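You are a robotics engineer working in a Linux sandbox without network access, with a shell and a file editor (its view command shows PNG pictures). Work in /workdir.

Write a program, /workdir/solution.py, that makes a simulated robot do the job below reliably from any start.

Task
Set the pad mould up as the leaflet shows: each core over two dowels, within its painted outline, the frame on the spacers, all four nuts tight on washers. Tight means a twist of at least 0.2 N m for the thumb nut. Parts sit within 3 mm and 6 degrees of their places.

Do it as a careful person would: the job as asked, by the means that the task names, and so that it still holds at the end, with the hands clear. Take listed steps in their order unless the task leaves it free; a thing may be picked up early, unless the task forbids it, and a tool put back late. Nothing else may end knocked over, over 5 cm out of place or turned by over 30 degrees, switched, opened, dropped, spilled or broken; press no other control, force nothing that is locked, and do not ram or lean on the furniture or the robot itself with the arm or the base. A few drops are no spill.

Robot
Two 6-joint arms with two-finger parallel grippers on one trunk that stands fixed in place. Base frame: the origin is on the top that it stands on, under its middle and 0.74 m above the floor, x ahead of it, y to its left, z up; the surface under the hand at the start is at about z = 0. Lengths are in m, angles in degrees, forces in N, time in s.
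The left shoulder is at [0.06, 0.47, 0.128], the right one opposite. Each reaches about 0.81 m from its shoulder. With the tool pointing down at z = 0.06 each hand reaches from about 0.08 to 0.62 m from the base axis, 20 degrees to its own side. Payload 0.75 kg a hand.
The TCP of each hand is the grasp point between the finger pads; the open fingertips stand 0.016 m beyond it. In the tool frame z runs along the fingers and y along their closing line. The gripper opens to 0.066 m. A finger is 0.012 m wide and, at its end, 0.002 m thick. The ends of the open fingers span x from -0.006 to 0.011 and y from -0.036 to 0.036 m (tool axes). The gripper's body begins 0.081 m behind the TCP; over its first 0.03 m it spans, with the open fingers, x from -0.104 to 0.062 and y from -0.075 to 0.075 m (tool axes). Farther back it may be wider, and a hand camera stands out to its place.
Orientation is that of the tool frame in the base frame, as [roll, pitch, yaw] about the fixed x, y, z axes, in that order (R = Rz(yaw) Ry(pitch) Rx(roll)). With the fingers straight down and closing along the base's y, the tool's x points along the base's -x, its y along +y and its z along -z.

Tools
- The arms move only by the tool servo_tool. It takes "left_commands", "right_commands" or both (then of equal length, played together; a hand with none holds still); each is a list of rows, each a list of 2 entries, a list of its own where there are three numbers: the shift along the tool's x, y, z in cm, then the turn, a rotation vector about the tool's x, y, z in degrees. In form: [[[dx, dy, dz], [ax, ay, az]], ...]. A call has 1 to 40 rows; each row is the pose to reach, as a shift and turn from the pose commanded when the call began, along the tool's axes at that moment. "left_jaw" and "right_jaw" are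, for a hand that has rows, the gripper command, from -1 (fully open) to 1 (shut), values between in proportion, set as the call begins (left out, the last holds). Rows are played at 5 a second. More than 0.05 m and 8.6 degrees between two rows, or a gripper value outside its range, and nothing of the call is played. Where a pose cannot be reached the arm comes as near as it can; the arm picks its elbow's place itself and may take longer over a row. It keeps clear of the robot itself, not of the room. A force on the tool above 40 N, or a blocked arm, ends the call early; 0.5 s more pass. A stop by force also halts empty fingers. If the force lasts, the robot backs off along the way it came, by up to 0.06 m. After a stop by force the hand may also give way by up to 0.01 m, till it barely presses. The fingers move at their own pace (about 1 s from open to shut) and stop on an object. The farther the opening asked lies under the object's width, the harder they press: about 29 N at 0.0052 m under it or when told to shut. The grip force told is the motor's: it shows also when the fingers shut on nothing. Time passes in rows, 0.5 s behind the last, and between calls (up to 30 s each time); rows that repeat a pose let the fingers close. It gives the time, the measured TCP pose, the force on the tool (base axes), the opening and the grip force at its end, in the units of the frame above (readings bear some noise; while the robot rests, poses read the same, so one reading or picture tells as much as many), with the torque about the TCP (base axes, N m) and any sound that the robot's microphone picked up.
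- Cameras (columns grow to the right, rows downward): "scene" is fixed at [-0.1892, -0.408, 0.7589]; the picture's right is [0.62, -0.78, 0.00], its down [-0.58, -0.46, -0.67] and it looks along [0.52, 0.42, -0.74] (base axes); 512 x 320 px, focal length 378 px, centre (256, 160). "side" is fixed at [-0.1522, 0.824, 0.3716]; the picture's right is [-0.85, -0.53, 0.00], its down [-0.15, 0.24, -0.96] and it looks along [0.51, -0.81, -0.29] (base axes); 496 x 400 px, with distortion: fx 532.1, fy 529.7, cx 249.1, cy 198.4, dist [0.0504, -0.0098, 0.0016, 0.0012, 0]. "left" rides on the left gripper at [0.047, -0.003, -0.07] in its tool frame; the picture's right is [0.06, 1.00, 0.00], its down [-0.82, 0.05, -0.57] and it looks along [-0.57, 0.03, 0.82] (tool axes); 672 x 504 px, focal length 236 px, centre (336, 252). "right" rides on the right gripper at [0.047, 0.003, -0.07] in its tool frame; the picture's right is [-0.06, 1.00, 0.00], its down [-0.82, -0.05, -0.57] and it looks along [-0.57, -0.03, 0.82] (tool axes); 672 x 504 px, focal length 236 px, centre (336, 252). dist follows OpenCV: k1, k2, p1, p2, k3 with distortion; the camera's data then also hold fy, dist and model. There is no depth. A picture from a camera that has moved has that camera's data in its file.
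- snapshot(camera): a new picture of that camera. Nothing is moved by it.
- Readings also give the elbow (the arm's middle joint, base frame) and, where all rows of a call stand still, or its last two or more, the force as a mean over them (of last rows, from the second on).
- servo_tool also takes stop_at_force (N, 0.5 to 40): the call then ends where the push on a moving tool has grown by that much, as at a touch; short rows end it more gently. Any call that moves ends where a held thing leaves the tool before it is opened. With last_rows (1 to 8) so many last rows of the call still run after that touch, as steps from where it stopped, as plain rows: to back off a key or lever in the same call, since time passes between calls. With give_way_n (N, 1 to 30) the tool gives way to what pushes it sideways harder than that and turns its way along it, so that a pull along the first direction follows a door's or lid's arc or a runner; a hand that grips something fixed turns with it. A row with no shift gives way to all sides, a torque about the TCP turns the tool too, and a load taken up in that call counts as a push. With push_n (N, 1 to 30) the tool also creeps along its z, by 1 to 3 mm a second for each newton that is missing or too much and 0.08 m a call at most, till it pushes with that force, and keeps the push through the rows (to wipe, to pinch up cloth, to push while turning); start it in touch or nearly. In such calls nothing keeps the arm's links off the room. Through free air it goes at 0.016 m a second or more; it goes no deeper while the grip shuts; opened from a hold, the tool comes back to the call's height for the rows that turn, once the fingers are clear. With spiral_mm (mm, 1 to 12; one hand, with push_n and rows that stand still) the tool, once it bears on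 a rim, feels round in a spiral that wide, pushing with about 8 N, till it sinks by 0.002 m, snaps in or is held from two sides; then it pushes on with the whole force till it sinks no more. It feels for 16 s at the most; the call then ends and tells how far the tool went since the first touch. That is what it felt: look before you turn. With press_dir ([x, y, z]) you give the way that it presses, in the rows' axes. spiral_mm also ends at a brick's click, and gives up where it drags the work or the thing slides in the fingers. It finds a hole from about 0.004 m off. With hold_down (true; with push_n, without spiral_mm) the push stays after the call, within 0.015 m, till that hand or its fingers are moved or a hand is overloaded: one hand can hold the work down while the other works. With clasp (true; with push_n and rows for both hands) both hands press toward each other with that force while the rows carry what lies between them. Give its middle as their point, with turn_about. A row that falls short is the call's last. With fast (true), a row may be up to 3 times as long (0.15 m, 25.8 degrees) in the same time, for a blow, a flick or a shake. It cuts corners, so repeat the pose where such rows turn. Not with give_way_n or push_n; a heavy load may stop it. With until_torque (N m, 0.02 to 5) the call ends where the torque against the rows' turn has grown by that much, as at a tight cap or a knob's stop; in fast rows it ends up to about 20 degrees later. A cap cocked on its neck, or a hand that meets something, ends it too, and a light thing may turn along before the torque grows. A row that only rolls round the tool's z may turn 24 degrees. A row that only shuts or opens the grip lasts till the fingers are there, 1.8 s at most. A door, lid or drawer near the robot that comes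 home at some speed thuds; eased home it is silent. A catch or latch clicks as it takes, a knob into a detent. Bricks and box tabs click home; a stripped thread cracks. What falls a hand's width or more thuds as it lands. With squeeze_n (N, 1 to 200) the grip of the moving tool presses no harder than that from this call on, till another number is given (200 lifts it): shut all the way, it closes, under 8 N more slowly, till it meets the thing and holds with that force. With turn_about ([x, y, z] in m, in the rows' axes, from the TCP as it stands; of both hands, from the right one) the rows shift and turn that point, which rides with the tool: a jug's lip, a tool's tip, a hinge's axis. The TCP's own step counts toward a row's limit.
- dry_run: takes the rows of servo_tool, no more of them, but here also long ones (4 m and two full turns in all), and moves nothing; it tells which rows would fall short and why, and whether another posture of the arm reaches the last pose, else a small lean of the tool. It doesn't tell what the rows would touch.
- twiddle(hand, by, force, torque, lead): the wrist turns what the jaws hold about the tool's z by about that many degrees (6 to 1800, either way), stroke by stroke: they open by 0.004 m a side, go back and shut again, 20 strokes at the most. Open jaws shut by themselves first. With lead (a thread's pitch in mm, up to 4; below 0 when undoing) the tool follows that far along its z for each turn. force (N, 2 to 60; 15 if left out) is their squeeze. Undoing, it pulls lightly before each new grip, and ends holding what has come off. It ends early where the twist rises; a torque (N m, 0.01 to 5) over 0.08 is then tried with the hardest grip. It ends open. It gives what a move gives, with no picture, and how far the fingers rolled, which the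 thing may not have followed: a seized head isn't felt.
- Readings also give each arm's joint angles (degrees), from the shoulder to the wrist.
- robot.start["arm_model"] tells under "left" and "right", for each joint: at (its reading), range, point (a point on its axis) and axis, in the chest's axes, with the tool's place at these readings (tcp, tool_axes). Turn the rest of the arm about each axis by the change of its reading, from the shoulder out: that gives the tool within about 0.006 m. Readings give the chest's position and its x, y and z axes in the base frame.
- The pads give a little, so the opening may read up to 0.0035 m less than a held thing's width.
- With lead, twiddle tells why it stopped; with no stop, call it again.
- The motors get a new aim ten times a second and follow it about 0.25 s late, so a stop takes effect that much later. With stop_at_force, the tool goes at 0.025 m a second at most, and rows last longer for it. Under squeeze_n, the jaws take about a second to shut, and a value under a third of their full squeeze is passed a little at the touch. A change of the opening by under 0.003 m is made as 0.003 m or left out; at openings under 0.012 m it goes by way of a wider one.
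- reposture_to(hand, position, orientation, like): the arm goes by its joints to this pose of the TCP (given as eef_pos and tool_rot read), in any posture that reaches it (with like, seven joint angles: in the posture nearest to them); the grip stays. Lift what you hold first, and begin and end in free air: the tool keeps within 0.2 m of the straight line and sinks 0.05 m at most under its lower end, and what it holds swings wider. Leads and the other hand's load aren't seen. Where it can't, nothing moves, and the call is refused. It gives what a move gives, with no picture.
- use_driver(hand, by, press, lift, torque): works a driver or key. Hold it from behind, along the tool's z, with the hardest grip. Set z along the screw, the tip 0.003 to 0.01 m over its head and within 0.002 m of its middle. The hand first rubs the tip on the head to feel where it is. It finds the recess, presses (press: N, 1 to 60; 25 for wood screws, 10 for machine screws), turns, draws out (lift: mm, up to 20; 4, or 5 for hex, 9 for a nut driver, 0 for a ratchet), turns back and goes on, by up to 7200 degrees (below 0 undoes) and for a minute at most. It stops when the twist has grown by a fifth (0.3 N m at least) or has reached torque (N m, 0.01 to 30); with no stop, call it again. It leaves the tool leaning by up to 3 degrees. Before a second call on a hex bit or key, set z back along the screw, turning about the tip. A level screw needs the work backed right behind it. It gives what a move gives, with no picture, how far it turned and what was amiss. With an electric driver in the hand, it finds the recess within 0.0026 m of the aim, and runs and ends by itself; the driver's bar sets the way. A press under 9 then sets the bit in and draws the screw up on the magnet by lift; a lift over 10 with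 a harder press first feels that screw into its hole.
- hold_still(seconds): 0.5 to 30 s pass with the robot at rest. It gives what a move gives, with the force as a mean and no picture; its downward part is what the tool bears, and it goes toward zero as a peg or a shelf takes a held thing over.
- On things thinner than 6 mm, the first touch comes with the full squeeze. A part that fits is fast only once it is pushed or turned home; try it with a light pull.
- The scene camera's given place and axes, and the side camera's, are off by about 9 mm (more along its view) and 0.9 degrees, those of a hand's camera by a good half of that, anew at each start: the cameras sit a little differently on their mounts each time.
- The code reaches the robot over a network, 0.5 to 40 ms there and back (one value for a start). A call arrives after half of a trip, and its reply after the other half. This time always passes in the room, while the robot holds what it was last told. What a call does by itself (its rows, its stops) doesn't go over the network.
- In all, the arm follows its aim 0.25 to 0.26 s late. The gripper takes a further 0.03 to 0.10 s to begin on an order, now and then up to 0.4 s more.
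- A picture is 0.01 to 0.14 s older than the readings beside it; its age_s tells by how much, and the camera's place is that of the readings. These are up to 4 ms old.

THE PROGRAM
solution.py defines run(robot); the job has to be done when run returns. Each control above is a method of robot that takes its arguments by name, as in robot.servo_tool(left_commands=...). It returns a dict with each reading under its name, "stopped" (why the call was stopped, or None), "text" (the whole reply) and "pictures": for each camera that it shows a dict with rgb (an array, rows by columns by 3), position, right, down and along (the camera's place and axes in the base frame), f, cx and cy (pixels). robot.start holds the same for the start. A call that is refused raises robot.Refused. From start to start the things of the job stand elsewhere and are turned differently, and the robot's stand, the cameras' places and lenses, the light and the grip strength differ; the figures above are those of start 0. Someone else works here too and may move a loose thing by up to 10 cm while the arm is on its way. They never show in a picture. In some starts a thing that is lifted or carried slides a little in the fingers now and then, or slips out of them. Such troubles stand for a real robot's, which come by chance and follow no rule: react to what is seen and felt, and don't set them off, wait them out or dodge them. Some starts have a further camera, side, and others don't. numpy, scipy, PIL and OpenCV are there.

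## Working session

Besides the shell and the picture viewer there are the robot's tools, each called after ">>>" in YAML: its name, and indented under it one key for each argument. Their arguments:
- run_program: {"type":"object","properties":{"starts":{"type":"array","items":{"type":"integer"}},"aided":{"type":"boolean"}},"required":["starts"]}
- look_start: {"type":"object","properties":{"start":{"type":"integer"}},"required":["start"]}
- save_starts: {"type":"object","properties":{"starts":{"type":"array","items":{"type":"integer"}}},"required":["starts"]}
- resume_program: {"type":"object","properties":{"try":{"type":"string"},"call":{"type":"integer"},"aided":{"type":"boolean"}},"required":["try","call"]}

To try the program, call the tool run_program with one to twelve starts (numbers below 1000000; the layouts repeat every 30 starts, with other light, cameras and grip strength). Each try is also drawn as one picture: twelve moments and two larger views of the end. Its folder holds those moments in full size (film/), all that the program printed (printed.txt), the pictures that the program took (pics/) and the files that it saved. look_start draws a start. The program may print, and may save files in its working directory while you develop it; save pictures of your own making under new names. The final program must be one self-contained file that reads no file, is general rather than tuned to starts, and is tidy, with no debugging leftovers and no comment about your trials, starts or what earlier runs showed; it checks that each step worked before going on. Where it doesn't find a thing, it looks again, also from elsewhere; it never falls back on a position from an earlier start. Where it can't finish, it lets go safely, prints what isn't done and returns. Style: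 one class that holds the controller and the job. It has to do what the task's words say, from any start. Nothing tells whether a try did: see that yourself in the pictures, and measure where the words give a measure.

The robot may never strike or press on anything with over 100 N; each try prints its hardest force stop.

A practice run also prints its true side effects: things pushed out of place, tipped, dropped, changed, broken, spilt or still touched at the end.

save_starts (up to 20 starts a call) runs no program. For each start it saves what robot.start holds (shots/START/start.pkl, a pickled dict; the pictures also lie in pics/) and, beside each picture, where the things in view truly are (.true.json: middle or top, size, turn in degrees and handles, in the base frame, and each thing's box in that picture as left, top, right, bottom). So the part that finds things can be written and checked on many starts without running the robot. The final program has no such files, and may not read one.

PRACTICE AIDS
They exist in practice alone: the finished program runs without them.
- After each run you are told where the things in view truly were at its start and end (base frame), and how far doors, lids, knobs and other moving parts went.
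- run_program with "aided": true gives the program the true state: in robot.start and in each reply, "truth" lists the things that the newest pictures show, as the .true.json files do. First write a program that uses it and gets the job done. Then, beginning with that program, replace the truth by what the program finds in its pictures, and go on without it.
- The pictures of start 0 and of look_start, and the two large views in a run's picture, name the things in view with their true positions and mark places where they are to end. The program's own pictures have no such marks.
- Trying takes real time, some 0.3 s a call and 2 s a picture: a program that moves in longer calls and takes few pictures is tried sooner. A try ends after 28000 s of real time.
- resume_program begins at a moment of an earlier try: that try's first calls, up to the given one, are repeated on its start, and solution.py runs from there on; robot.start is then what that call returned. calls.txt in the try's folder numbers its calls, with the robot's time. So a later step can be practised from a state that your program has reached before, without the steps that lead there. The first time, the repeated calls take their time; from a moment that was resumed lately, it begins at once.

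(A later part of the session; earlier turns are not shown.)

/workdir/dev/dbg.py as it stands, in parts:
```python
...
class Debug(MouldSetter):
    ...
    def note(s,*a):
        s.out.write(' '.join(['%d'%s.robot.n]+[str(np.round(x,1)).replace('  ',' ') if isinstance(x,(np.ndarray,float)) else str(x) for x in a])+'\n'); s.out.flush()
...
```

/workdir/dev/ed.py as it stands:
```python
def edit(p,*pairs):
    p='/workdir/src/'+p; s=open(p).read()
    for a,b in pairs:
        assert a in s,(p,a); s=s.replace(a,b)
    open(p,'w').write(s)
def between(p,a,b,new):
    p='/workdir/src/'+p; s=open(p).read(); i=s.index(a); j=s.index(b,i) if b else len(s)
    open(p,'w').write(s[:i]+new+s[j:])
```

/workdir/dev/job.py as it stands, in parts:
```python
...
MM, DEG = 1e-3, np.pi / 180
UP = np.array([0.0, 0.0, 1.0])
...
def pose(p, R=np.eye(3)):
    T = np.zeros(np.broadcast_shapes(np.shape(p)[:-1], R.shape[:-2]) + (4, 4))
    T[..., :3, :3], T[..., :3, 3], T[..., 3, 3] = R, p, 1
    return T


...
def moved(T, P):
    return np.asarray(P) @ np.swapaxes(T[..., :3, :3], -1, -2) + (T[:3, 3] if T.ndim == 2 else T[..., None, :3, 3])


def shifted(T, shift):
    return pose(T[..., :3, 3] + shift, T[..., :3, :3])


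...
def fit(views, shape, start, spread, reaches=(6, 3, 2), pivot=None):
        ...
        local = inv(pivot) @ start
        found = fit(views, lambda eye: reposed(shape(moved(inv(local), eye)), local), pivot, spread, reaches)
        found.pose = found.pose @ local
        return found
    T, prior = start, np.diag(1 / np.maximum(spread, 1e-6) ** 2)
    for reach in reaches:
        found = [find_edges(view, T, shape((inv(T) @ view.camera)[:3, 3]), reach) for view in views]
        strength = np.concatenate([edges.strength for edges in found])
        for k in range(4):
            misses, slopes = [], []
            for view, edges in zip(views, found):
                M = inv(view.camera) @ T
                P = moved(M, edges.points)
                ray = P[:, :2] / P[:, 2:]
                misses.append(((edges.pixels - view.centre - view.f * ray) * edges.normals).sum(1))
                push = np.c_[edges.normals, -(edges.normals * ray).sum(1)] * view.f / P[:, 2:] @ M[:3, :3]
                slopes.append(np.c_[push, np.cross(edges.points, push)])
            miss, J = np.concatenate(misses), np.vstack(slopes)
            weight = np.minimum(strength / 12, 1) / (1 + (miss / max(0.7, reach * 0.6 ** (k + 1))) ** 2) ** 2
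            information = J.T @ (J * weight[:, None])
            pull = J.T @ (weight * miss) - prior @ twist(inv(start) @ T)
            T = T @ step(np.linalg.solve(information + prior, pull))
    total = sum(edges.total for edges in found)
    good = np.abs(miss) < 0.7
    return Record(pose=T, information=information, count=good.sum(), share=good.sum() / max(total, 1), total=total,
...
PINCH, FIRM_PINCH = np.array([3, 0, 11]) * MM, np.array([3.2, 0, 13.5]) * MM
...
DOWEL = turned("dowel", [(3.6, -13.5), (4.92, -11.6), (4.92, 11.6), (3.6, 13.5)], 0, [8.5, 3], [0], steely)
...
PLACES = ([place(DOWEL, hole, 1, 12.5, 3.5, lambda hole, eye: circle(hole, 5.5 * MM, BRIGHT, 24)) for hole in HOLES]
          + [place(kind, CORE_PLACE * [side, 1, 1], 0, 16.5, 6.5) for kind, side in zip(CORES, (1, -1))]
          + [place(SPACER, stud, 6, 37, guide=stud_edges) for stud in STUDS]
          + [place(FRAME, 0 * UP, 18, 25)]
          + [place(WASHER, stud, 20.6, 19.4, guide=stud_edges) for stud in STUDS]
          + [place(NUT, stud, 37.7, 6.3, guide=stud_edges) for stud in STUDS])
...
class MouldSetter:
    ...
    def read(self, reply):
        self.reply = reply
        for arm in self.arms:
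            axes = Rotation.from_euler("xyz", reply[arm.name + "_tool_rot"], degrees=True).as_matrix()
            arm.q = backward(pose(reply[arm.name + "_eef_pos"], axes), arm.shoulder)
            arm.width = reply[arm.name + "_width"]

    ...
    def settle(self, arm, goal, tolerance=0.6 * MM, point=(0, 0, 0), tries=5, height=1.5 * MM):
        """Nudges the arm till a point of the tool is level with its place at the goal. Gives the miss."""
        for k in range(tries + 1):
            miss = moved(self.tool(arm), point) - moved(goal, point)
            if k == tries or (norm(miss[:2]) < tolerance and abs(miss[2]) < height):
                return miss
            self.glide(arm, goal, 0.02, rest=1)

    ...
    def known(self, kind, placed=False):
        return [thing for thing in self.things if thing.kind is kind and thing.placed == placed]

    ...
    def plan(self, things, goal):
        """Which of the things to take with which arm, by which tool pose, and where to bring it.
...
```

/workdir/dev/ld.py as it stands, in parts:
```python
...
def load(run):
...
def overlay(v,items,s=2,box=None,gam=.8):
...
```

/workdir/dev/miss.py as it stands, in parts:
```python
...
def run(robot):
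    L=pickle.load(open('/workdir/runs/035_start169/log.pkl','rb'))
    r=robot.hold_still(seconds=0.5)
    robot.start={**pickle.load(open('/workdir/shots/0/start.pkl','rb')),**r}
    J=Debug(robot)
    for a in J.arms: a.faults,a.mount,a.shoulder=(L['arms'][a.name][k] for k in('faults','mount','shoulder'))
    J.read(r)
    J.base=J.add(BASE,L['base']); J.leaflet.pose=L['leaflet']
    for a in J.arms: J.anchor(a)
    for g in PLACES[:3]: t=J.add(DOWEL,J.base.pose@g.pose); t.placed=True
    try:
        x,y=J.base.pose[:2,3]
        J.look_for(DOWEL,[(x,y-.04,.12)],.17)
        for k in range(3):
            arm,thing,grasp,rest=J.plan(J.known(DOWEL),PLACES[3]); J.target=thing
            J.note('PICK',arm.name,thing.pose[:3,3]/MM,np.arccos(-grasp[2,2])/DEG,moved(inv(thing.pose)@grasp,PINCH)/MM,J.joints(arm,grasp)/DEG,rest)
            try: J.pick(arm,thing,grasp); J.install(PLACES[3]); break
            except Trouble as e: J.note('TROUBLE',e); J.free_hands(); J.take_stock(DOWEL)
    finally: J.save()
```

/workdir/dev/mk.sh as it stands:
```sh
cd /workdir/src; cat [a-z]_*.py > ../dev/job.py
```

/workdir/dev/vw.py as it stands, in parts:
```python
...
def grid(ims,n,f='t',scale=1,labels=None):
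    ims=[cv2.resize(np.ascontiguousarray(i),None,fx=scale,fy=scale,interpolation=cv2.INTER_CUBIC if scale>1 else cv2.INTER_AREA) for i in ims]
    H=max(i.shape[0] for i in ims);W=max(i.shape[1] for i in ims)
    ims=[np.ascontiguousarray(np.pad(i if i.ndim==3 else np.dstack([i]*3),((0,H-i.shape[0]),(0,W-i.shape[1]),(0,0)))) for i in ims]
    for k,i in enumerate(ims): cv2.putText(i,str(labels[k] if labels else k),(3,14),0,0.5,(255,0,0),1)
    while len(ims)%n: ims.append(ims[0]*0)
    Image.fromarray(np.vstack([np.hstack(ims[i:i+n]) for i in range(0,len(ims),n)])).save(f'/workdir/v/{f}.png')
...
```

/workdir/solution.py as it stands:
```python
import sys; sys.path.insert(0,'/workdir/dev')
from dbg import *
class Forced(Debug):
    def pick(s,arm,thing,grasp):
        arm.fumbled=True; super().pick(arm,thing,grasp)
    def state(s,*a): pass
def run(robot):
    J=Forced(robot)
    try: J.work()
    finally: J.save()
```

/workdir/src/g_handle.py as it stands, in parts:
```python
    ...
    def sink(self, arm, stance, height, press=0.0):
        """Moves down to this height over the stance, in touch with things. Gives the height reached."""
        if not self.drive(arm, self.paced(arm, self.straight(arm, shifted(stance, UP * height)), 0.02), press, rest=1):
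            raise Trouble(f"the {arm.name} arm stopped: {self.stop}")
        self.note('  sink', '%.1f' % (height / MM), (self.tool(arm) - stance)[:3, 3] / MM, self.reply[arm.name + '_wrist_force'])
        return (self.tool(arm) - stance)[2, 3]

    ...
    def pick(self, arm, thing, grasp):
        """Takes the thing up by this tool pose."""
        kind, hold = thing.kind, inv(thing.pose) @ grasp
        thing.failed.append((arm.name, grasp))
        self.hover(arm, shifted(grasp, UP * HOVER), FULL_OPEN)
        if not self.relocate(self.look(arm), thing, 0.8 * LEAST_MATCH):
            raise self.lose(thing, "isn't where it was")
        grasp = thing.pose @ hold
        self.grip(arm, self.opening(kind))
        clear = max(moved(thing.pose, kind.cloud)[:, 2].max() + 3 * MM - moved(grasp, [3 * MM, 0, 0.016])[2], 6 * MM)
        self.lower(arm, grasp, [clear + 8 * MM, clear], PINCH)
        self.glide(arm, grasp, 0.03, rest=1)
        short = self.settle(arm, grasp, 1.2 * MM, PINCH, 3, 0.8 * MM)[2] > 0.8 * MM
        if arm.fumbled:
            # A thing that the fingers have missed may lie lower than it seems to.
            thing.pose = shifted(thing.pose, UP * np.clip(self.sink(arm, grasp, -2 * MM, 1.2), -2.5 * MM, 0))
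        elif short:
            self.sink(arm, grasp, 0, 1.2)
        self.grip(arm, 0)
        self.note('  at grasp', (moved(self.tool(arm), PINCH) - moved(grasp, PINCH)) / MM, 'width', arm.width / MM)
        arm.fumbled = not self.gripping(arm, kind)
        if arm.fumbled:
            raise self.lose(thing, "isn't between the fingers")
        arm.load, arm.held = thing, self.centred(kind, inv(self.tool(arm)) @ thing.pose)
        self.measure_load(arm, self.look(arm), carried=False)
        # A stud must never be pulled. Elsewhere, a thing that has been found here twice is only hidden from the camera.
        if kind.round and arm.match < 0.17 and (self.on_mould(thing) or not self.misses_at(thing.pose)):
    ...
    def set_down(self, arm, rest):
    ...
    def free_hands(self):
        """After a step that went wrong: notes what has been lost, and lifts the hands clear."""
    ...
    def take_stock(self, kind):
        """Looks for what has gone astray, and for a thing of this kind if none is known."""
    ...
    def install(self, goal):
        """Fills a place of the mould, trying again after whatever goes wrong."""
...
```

```bash
cd /workdir && cp dev/final_034.py solution.py && for s in 169 170; do echo == $s; grep -B7 "TROUBLE" runs/038_start$s/notes.txt | grep -v "over \|guide" | cut -c1-110; done | head -60; echo; awk '$1>1170 && $1<1262' runs/038_start169/notes.txt | cut -c1-120; grep TIGHTEN runs/038_start169/notes.txt
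```

```text
== 169
373   sink 7.3 [ 0.6 1.4 11.4] [0.9, 0.1, 7.7]
380   sink 7.3 [ 0.1 0.1 12.1] [-2.6, -7.2, 6.6]
387   sink 7.3 [ 0.4 1.6 11.5] [-0.1, -2.4, 5.3]
394   sink 7.3 [-0.4 0.1 11.9] [-2.0, -6.3, 8.3]
394 TROUBLE the dowel doesn't go into its place
--
438   sink 7.3 [0.6 0.5 9.7] [0.5, -2.0, 6.1]
445   sink 7.3 [ 1.4 -2.2 9.3] [-1.0, -6.3, 7.5]
450   sink 7.3 [0.7 0.2 8.5] [-0.5, -0.9, 7.0]
451   sink 0.5 [0.3 1.6 8.2] [-1.6, -3.2, 6.7]
452   sink 0.5 [0.9 1.7 7.6] [1.8, 2.3, 10.7]
452 TROUBLE the dowel sticks on its way down
455   in hand 0.42 [-0.6 -0. -0.  0. -0. -0. ] w 8.5
461   sink -1.0 [ 0.7 -0.8 -2.1] [-1.3, -2.4, 2.2]
463 PICK dowel left [300.8 99.1 33.5] tilt 0 
466   relocate dowel 0.23 0.26 [-3.3 -0.1 0. ]
466 TROUBLE the dowel isn't where it was
485 FOUND dowel 0.94 [301.8 102.1 25. ] lean 90
487   relocate dowel 0.63 0.75 [-0.3 0.7 0. ]
487 LOOKED dowel [300.8 99.1 120. ] 9 1 [[301.0, 103.0, 25.0]]
487 PICK dowel right [301.5 102.8 25. ] tilt 40 
491   relocate dowel 0.42 0.57 [ 0.5 -3.7 0. ]
502   sink -2.0 [-0.7 -0.5 -2.5] [0.6, 1.8, 4.2]
503   at grasp [-0.6 -1.6 -3.8] width 0.0
503 TROUBLE the dowel isn't between the fingers
--
754   mould 87 0.97 [-0.  0. -0.4]
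754   seated spacer 0.54 [-0.3 -0.2 0. -0.2 0.6 -0. ]
754 PICK spacer right [ 457.2 -270.7  16.6] tilt 50 
756   relocate spacer 0.37 0.47 [-4. -9.9 0. ]
767   sink -2.0 [-1.8 -1.8 -3.3] [-2.6, -0.7, 3.4]
768   at grasp [-1.9 -1.8 -3.6] width 0.0
768 TROUBLE the spacer isn't between the fingers
== 170
412   in hand 0.28 [-1.6 -0.  0. -0.  0.1 -0. ] w 15.6
415   in hand 0.38 [-0.9 -0. -0.1 -0.  0.6 0. ] w 15.6
423   sink -1.0 [ 0.8 -0.7 -1.7] [0.7, -0.1, 7.2]
425 PICK spacer left [290.8 -30.8  6. ] tilt 0 
428   relocate spacer 0.72 0.86 [0.2 0.4 0.1]
441   sink -2.0 [ 0.2 1. -2.5] [7.2, -13.2, -0.9]
442   at grasp [ 0.1 1.5 -2.9] width 0.0
442 TROUBLE the spacer isn't between the fingers

1173   stroke [ 0. -0.] h 3.6 turned 270 0.2 w 23.8 False 0
1180   stroke [-0.1 0.1] h 2.6 turned 270 0.1 w 23.8 False 0
1185   stroke [ 0. -0.] h 1.7 turned 270 0.1 w 23.8 False 0
1191   stroke [ 0.1 -0.1] h 0.7 turned 269 0.2 w 23.8 False 0
1199   stroke [-0.  0.1] h 0.0 turned 18 0.1 w 23.8 True 0
1211   wrench stopped in row 3 (right hand): the held thing left the tool;
1211   stroke [ 0.1 -0.3] h 0.0 turned 58 0.0 w 0.0 True 1
1221   stroke [ 0.2 -0.5] h 0.0 turned 59 0.1 w 21.7 True 2
1230   wrench [24.1 24.3 23.8 24.4 24. 23.8] 0.5 [-1.5 1.3 -1.7]
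1230   stroke [ 0.5 -1.1] h 0.0 turned 59 0.5 w 23.8 True 3
1239   wrench stopped in row 3 (right hand): the held thing left the tool;
1239   stroke [ 0.2 -0.5] h 0.0 turned 58 -0.1 w 0.0 True 4
1249   wrench stopped in row 3 (right hand): the held thing left the tool;
1249   stroke [ 0.5 -1.1] h 0.0 turned 59 -0.0 w 0.0 True 5
1253   mould 42 0.61 [ 2. -2.6 -0.9]
1253   guide 4 0.20 [-0.3 -0.3 0. ]
1253   seated thumb nut 0.20 [ 0.  0.3 -7.4 0.1 -0.1 -0. ]
1255   mould 174 1.00 [ 1. -4.2 -1.2]
1255   guide 7 0.33 [-0.5 0. -0. ]
1255   seated thumb nut 0.62 [-0.5 0.3 -5.9 -0.2 -0.3 -0. ]
1255 PICK thumb nut left [ 290.5 -160.5  15. ] tilt 25 
1258   relocate thumb nut 0.75 0.85 [-2. -1.1 0.2]
1140 TIGHTEN right tilt 0 sweep 270
1282 TIGHTEN left tilt 0 sweep 270
1426 TIGHTEN left tilt 10 sweep 135
1621 TIGHTEN left tilt 0 sweep 270
```

```bash
cd /workdir/dev && python3 - <<'E'
from ld import *
ims=[];lab=[]
for run,name,ns,c in (('038_start170','spacer',(428,442,470),(.291,-.031,.006)),('038_start169','dowel',(491,503,530),(.302,.099,.025))):
    L,V=load(run)
    last=[v for v,e in zip(V,L['views']) if ns[1]<v.n<ns[2] and 'items' in e]
    for v,e in zip(V,L['views']):
        if v.n==ns[0] or (last and v is last[0]) or (v.n>ns[1] and v.n<ns[1]+7):
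            T=[t for t in v.truth if name in t['name']]
            t=min(T,key=lambda t:norm(np.array(t['centre'])-c)) if T else None
            print(run,v.n,t and (t['centre'],t['yaw'],t['tilt']))
            ims.append(overlay(v,e.get('items',[])[-1:],3,(c,40))); lab.append('n%d'%v.n)
grid(ims,6,'t',labels=lab)
E
awk '$1>=441 && $1<=485' ../runs/038_start170/notes.txt | cut -c1-120; awk '$1>=503 && $1<=560' ../runs/038_start169/notes.txt | cut -c1-120 | head -14
```

```text
038_start170 428 ([0.29, -0.028, 0.006], -147.0, 0)
038_start170 448 ([0.279, 0.026, 0.006], -147.0, 0)
038_start170 468 ([0.279, 0.026, 0.006], -147.0, 0)
038_start169 491 ([0.292, 0.098, 0.025], -1.0, 90)
038_start169 509 ([0.292, 0.102, 0.025], -7.0, 90)
038_start169 527 ([0.292, 0.102, 0.025], -7.0, 90)
441   sink -2.0 [ 0.2 1. -2.5] [7.2, -13.2, -0.9]
442   at grasp [ 0.1 1.5 -2.9] width 0.0
442 TROUBLE the spacer isn't between the fingers
464 FOUND spacer 0.66 [280.3 23.7  6. ] lean 0
464 LOOKED spacer [291. -30.4 120. ] 9 2 [[384.0, -191.0, 14.0], [280.0, 24.0, 6.0]]
464 PICK spacer left [280.3 23.7  6. ] tilt 0 
468   relocate spacer 0.70 0.86 [-0.1 0.6 0.1]
478   sink -2.0 [-0.4 1.5 -3.5] [-1.8, 2.8, 2.0]
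479   at grasp [-0.4 0.9 -3.6] width 15.6
480   in hand 0.29 [-1.6 0. -0. -0.  0.2 -0. ] w 15.6
483   slide? 0.29 0.38 0.58 [-1.2 -0. -0.2 -0.  0.6 0. ] [-0.2 -0. -1.8 -0.  0.5 0. ]
483   in hand 0.58 [-0.2 -0. -1.8 -0.  0.5 0. ] w 15.6
483   mould 116 1.00 [-0.6 0.  0.3]
483   guide 14 0.67 [-0.3 -0.4 -0. ]
503   at grasp [-0.6 -1.6 -3.8] width 0.0
503 TROUBLE the dowel isn't between the fingers
525 FOUND dowel 0.85 [301.9 106.1 25. ] lean 90
527   relocate dowel 0.64 0.80 [-0. -1.9 -0. ]
527 LOOKED dowel [301.9 99.1 120. ] 9 1 [[302.0, 104.0, 25.0]]
527 PICK dowel left [301.9 104.2 25. ] tilt 45 
529   relocate dowel 0.65 0.85 [0.9 2. 0. ]
537   sink -2.0 [-0.2 -0.5 -0. ] [1.0, 0.0, 8.9]
538   at grasp [-0. -0.7 0. ] width 8.4
539   in hand 0.67 [ 1.3 0.1 -0.1 -0. -0.  0. ] w 8.4
542   in hand 0.81 [-0.4 -0.1 0.  0. -0.2 -0. ] w 8.4
542   mould 162 0.97 [ 0.2 0.6 -0.1]
542   guide 21 0.88 [0.2 0. 0. ]
551   over [0. 0. 0.]
```

View /workdir/v/t.png

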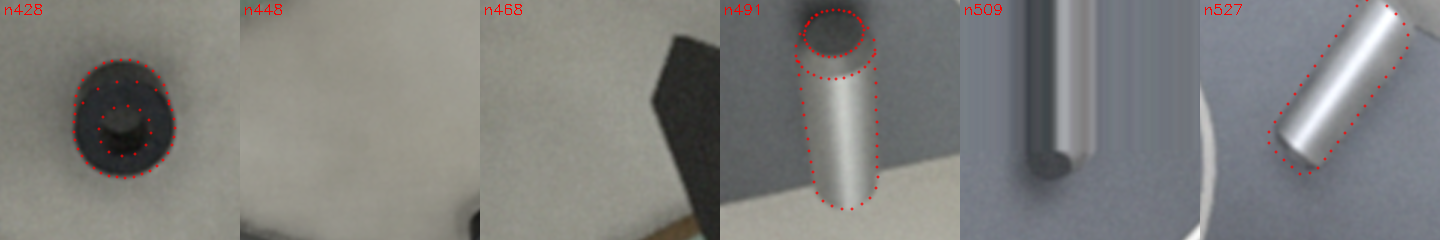

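```bash
cd /workdir/dev && cat > e1.py <<'E'
from ed import *
edit('g_handle.py',
('''        short = self.settle(arm, grasp, 1.2 * MM, PINCH, 3, 0.8 * MM)[2] > 0.8 * MM
        if arm.fumbled:
            # A thing that the fingers have missed may lie lower than it seems to.
            thing.pose = shifted(thing.pose, UP * np.clip(self.sink(arm, grasp, -2 * MM, 1.2), -2.5 * MM, 0))
        elif short:
            self.sink(arm, grasp, 0, 1.2)
''','''        if self.settle(arm, grasp, 1.2 * MM, PINCH, 3, 0.8 * MM)[2] > 0.8 * MM or arm.fumbled:
            self.sink(arm, grasp, -1 * MM * arm.fumbled, 1.2)
'''),
('''        grasp = thing.pose @ hold
''','''        grasp = thing.pose @ hold
        if arm.fumbled and kind.round:
            grasp = shifted(grasp, (thing.pose[:3, 3] - moved(grasp, PINCH)) * [0.3, 0.3, 0])
'''),
('''"""Takes the thing up by this tool pose."""''','''"""Takes the thing up by this tool pose; after a miss, a little lower down and nearer to its middle."""'''))
E
python3 e1.py && sh mk.sh && python3 final.py | grep -v "arg .* self" && python3 - <<'E'
s=open('/workdir/dev/miss.py').read()
a=s.index("        for k in range(3):"); b=s.index("    finally")
s=s[:a]+'''        for k in range(4):
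            arm,thing,grasp,rest=J.plan(J.known(DOWEL),PLACES[3]); arm.fumbled=True; T=thing.pose
            J.note('PICK',arm.name,thing.pose[:3,3]/MM,np.arccos(-grasp[2,2])/DEG,rest)
            try:
                J.pick(arm,thing,grasp)
                if k<3: J.set_down(arm,T)
                else: J.install(PLACES[3])
            except Trouble as e: J.note('TROUBLE',e); J.free_hands(); J.take_stock(DOWEL)
'''+s[b:]
open('/workdir/dev/miss.py','w').write(s)
E
cp miss.py ../solution.py
```

```text
1812 lines; long: []
unused def run
unused def __init__
unused def __init__
```

>>> resume_program:
  try: "034_start169"
  call: 271

```text
start 169: the program ran to its end; ended at 641 s after 158 calls; force stops 0; side effects: none; picture: runs/039_start169/film.png
truly, at the start (base frame, m): mould base middle [0.307, 0.047, 0.029], turned 10.0 degrees; left pad core middle [0.261, 0.308, 0.026], turned 128.0 degrees; right pad core middle [0.228, 0.479, 0.026], turned -128.0 degrees; clamp frame middle [0.404, 0.395, 0.032], turned -86.0 degrees; dowel pin middle [0.508, -0.275, 0.005], turned -104.0 degrees; spacer sleeve middle [0.363, -0.089, 0.014], turned 164.0 degrees; thick washer middle [0.323, -0.099, 0.018], turned 90.0 degrees; dowel pin middle [0.497, -0.184, 0.014], turned -56.0 degrees; spacer sleeve middle [0.44, -0.278, 0.014], turned 10.0 degrees; thick washer middle [0.323, -0.153, 0.018], turned 90.0 degrees; dowel pin middle [0.504, -0.102, 0.009], turned 92.0 degrees; spacer sleeve middle [0.481, -0.145, 0.014], turned -68.0 degrees; thick washer middle [0.323, -0.207, 0.018], turned 90.0 degrees; dowel pin middle [0.402, -0.206, 0.022], turned -116.0 degrees; spacer sleeve middle [0.287, -0.086, 0.014], turned 23.0 degrees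; thick washer middle [0.323, -0.261, 0.018], turned 90.0 degrees
truly, at the end (base frame, m): mould base middle [0.307, 0.047, 0.029], turned 10.0 degrees; left pad core middle [0.261, 0.308, 0.026], turned 128.0 degrees; right pad core middle [0.228, 0.479, 0.026], turned -128.0 degrees; clamp frame middle [0.404, 0.395, 0.032], turned -86.0 degrees; dowel pin middle [0.349, 0.079, 0.021], turned -66.0 degrees; spacer sleeve middle [0.363, -0.089, 0.014], turned 164.0 degrees; thick washer middle [0.323, -0.099, 0.018], turned 90.0 degrees; spacer sleeve middle [0.44, -0.278, 0.014], turned 10.0 degrees; thick washer middle [0.323, -0.153, 0.018], turned 90.0 degrees; dowel pin middle [0.355, 0.037, 0.021], turned 134.0 degrees; spacer sleeve middle [0.47, -0.2, 0.014], turned -86.0 degrees; thick washer middle [0.323, -0.207, 0.018], turned 90.0 degrees; spacer sleeve middle [0.287, -0.086, 0.014], turned 23.0 degrees; thick washer middle [0.323, -0.261, 0.018], turned 90.0 degrees; thumb nut middle [0.243, -0.08, 0.015], turned 63.0 degrees; thumb nut middle [0.279, -0.153, 0.015], turned -147.0 degrees
calls 157 sim 641.0 real 126 in calls 119
```

```bash
cd /workdir && cp dev/final_034.py solution.py && cut -c1-110 runs/039_start169/notes.txt | grep -v "mould\|guide\|over"
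```

```text
21 FOUND dowel 0.88 [299.7 -8.  25. ] lean 90
23   relocate dowel 0.53 0.63 [ 0.9 -1.1 0. ]
23 LOOKED dowel [317.7 11. 120. ] 9 1 [[301.0, -9.0, 25.0]]
23 PICK right [300.6 -9.1 25. ] 45.0 None
25   relocate dowel 0.72 0.88 [-1.7 -1.6 0. ]
30   sink -1.0 [-0.1 -1. -3.4] [-4.6, -5.2, 3.4]
31   at grasp [ 0.3 -0.6 -2.7] width 8.4
32   in hand 0.43 [-0.4 -0.3 -0.1 0.1 0.5 -0.1] w 8.4
35   in hand 0.59 [-0. -0.1 -0.1 0.  0.4 -0. ] w 8.4
41   sink -1.0 [-1.5 -1.5 -2. ] [0.0, 1.1, 4.1]
43 PICK right [298.9 -10.7 25. ] 45.0 None
46   relocate dowel 0.63 0.76 [ 0.5 -0.8 0. ]
53   sink -1.0 [-0.8 -1.2 -2.4] [-4.0, -6.2, 3.5]
54   at grasp [-0.8 -1.1 -3.1] width 8.4
55   in hand 0.48 [-0.6 0.2 -0. -0.  0.  0. ] w 8.4
58   in hand 0.57 [ 0.1 0. -0. -0.  0.  0. ] w 8.4
66   sink -1.0 [-0.4 -1.2 -2.3] [-4.1, -5.1, 4.0]
68 PICK right [298.5 -11.9 25. ] 45.0 None
71   relocate dowel 0.66 0.85 [0.2 1.9 0. ]
76   sink -1.0 [ 0.2 -1.8 -3. ] [2.9, 3.0, 1.0]
77   at grasp [-0.4 -1.4 -2.9] width 8.4
78   in hand 0.49 [-0.7 -0.2 -0.1 0. -0. -0.1] w 8.4
81   in hand 0.49 [-0. -0.1 -0.  0.  0.1 -0. ] w 8.4
88   sink -1.0 [-0.3 -1.4 -2.4] [1.0, 0.4, 3.9]
90 PICK right [298.1 -13.4 25. ] 50.0 None
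93   relocate dowel 0.77 0.94 [0.6 0.6 0. ]
101   sink -1.0 [ 0.8 -1. -4.8] [4.8, 1.8, -2.4]
102   at grasp [-3.3 1.1 -5. ] width 8.3
103   in hand 0.64 [-0.6 0.2 0.2 -0.1 0.5 0.1] w 8.3
106   in hand 0.55 [ 0.1 -0.1 0.1 -0.  0.9 -0. ] w 8.4
117   sink 7.3 [ 1.3 0.4 13.2] [0.2, 0.3, 7.6]
120   sink 7.3 [ 0.9 -0.2 12.8] [-0.6, -0.5, 9.3]
127   sink 7.3 [ 0.2 0.1 12. ] [-0.8, -3.7, 9.7]
134   sink 7.3 [ 0.9 -1.2 13.3] [0.2, -1.7, 9.7]
138   sink 7.3 [ 0.9 0.8 13. ] [-1.0, -4.4, 8.0]
142   sink 7.3 [ 0.8 0.1 13.1] [-0.4, -6.3, 8.1]
147   sink 7.3 [ 0.3 0.2 12.9] [-4.0, -7.7, 10.8]
152   sink 7.3 [-0.1 -2.  4.6] [1.1, 1.6, 4.1]
153   sink 2.5 [0.7 0.4 4.5] [-0.6, -1.4, 4.1]
157   seated dowel 0.62 [ 0.1 -0. -0.4 -0.6 0.7 -0. ]
```

```bash
cd /workdir && python3 dev/final.py | head -1 && cp dev/final_solution.py solution.py && cp solution.py dev/final_040.py && grep -c "self.note\|self.shown\|pickle" solution.py
```

```text
1812 lines; long: []
0
```

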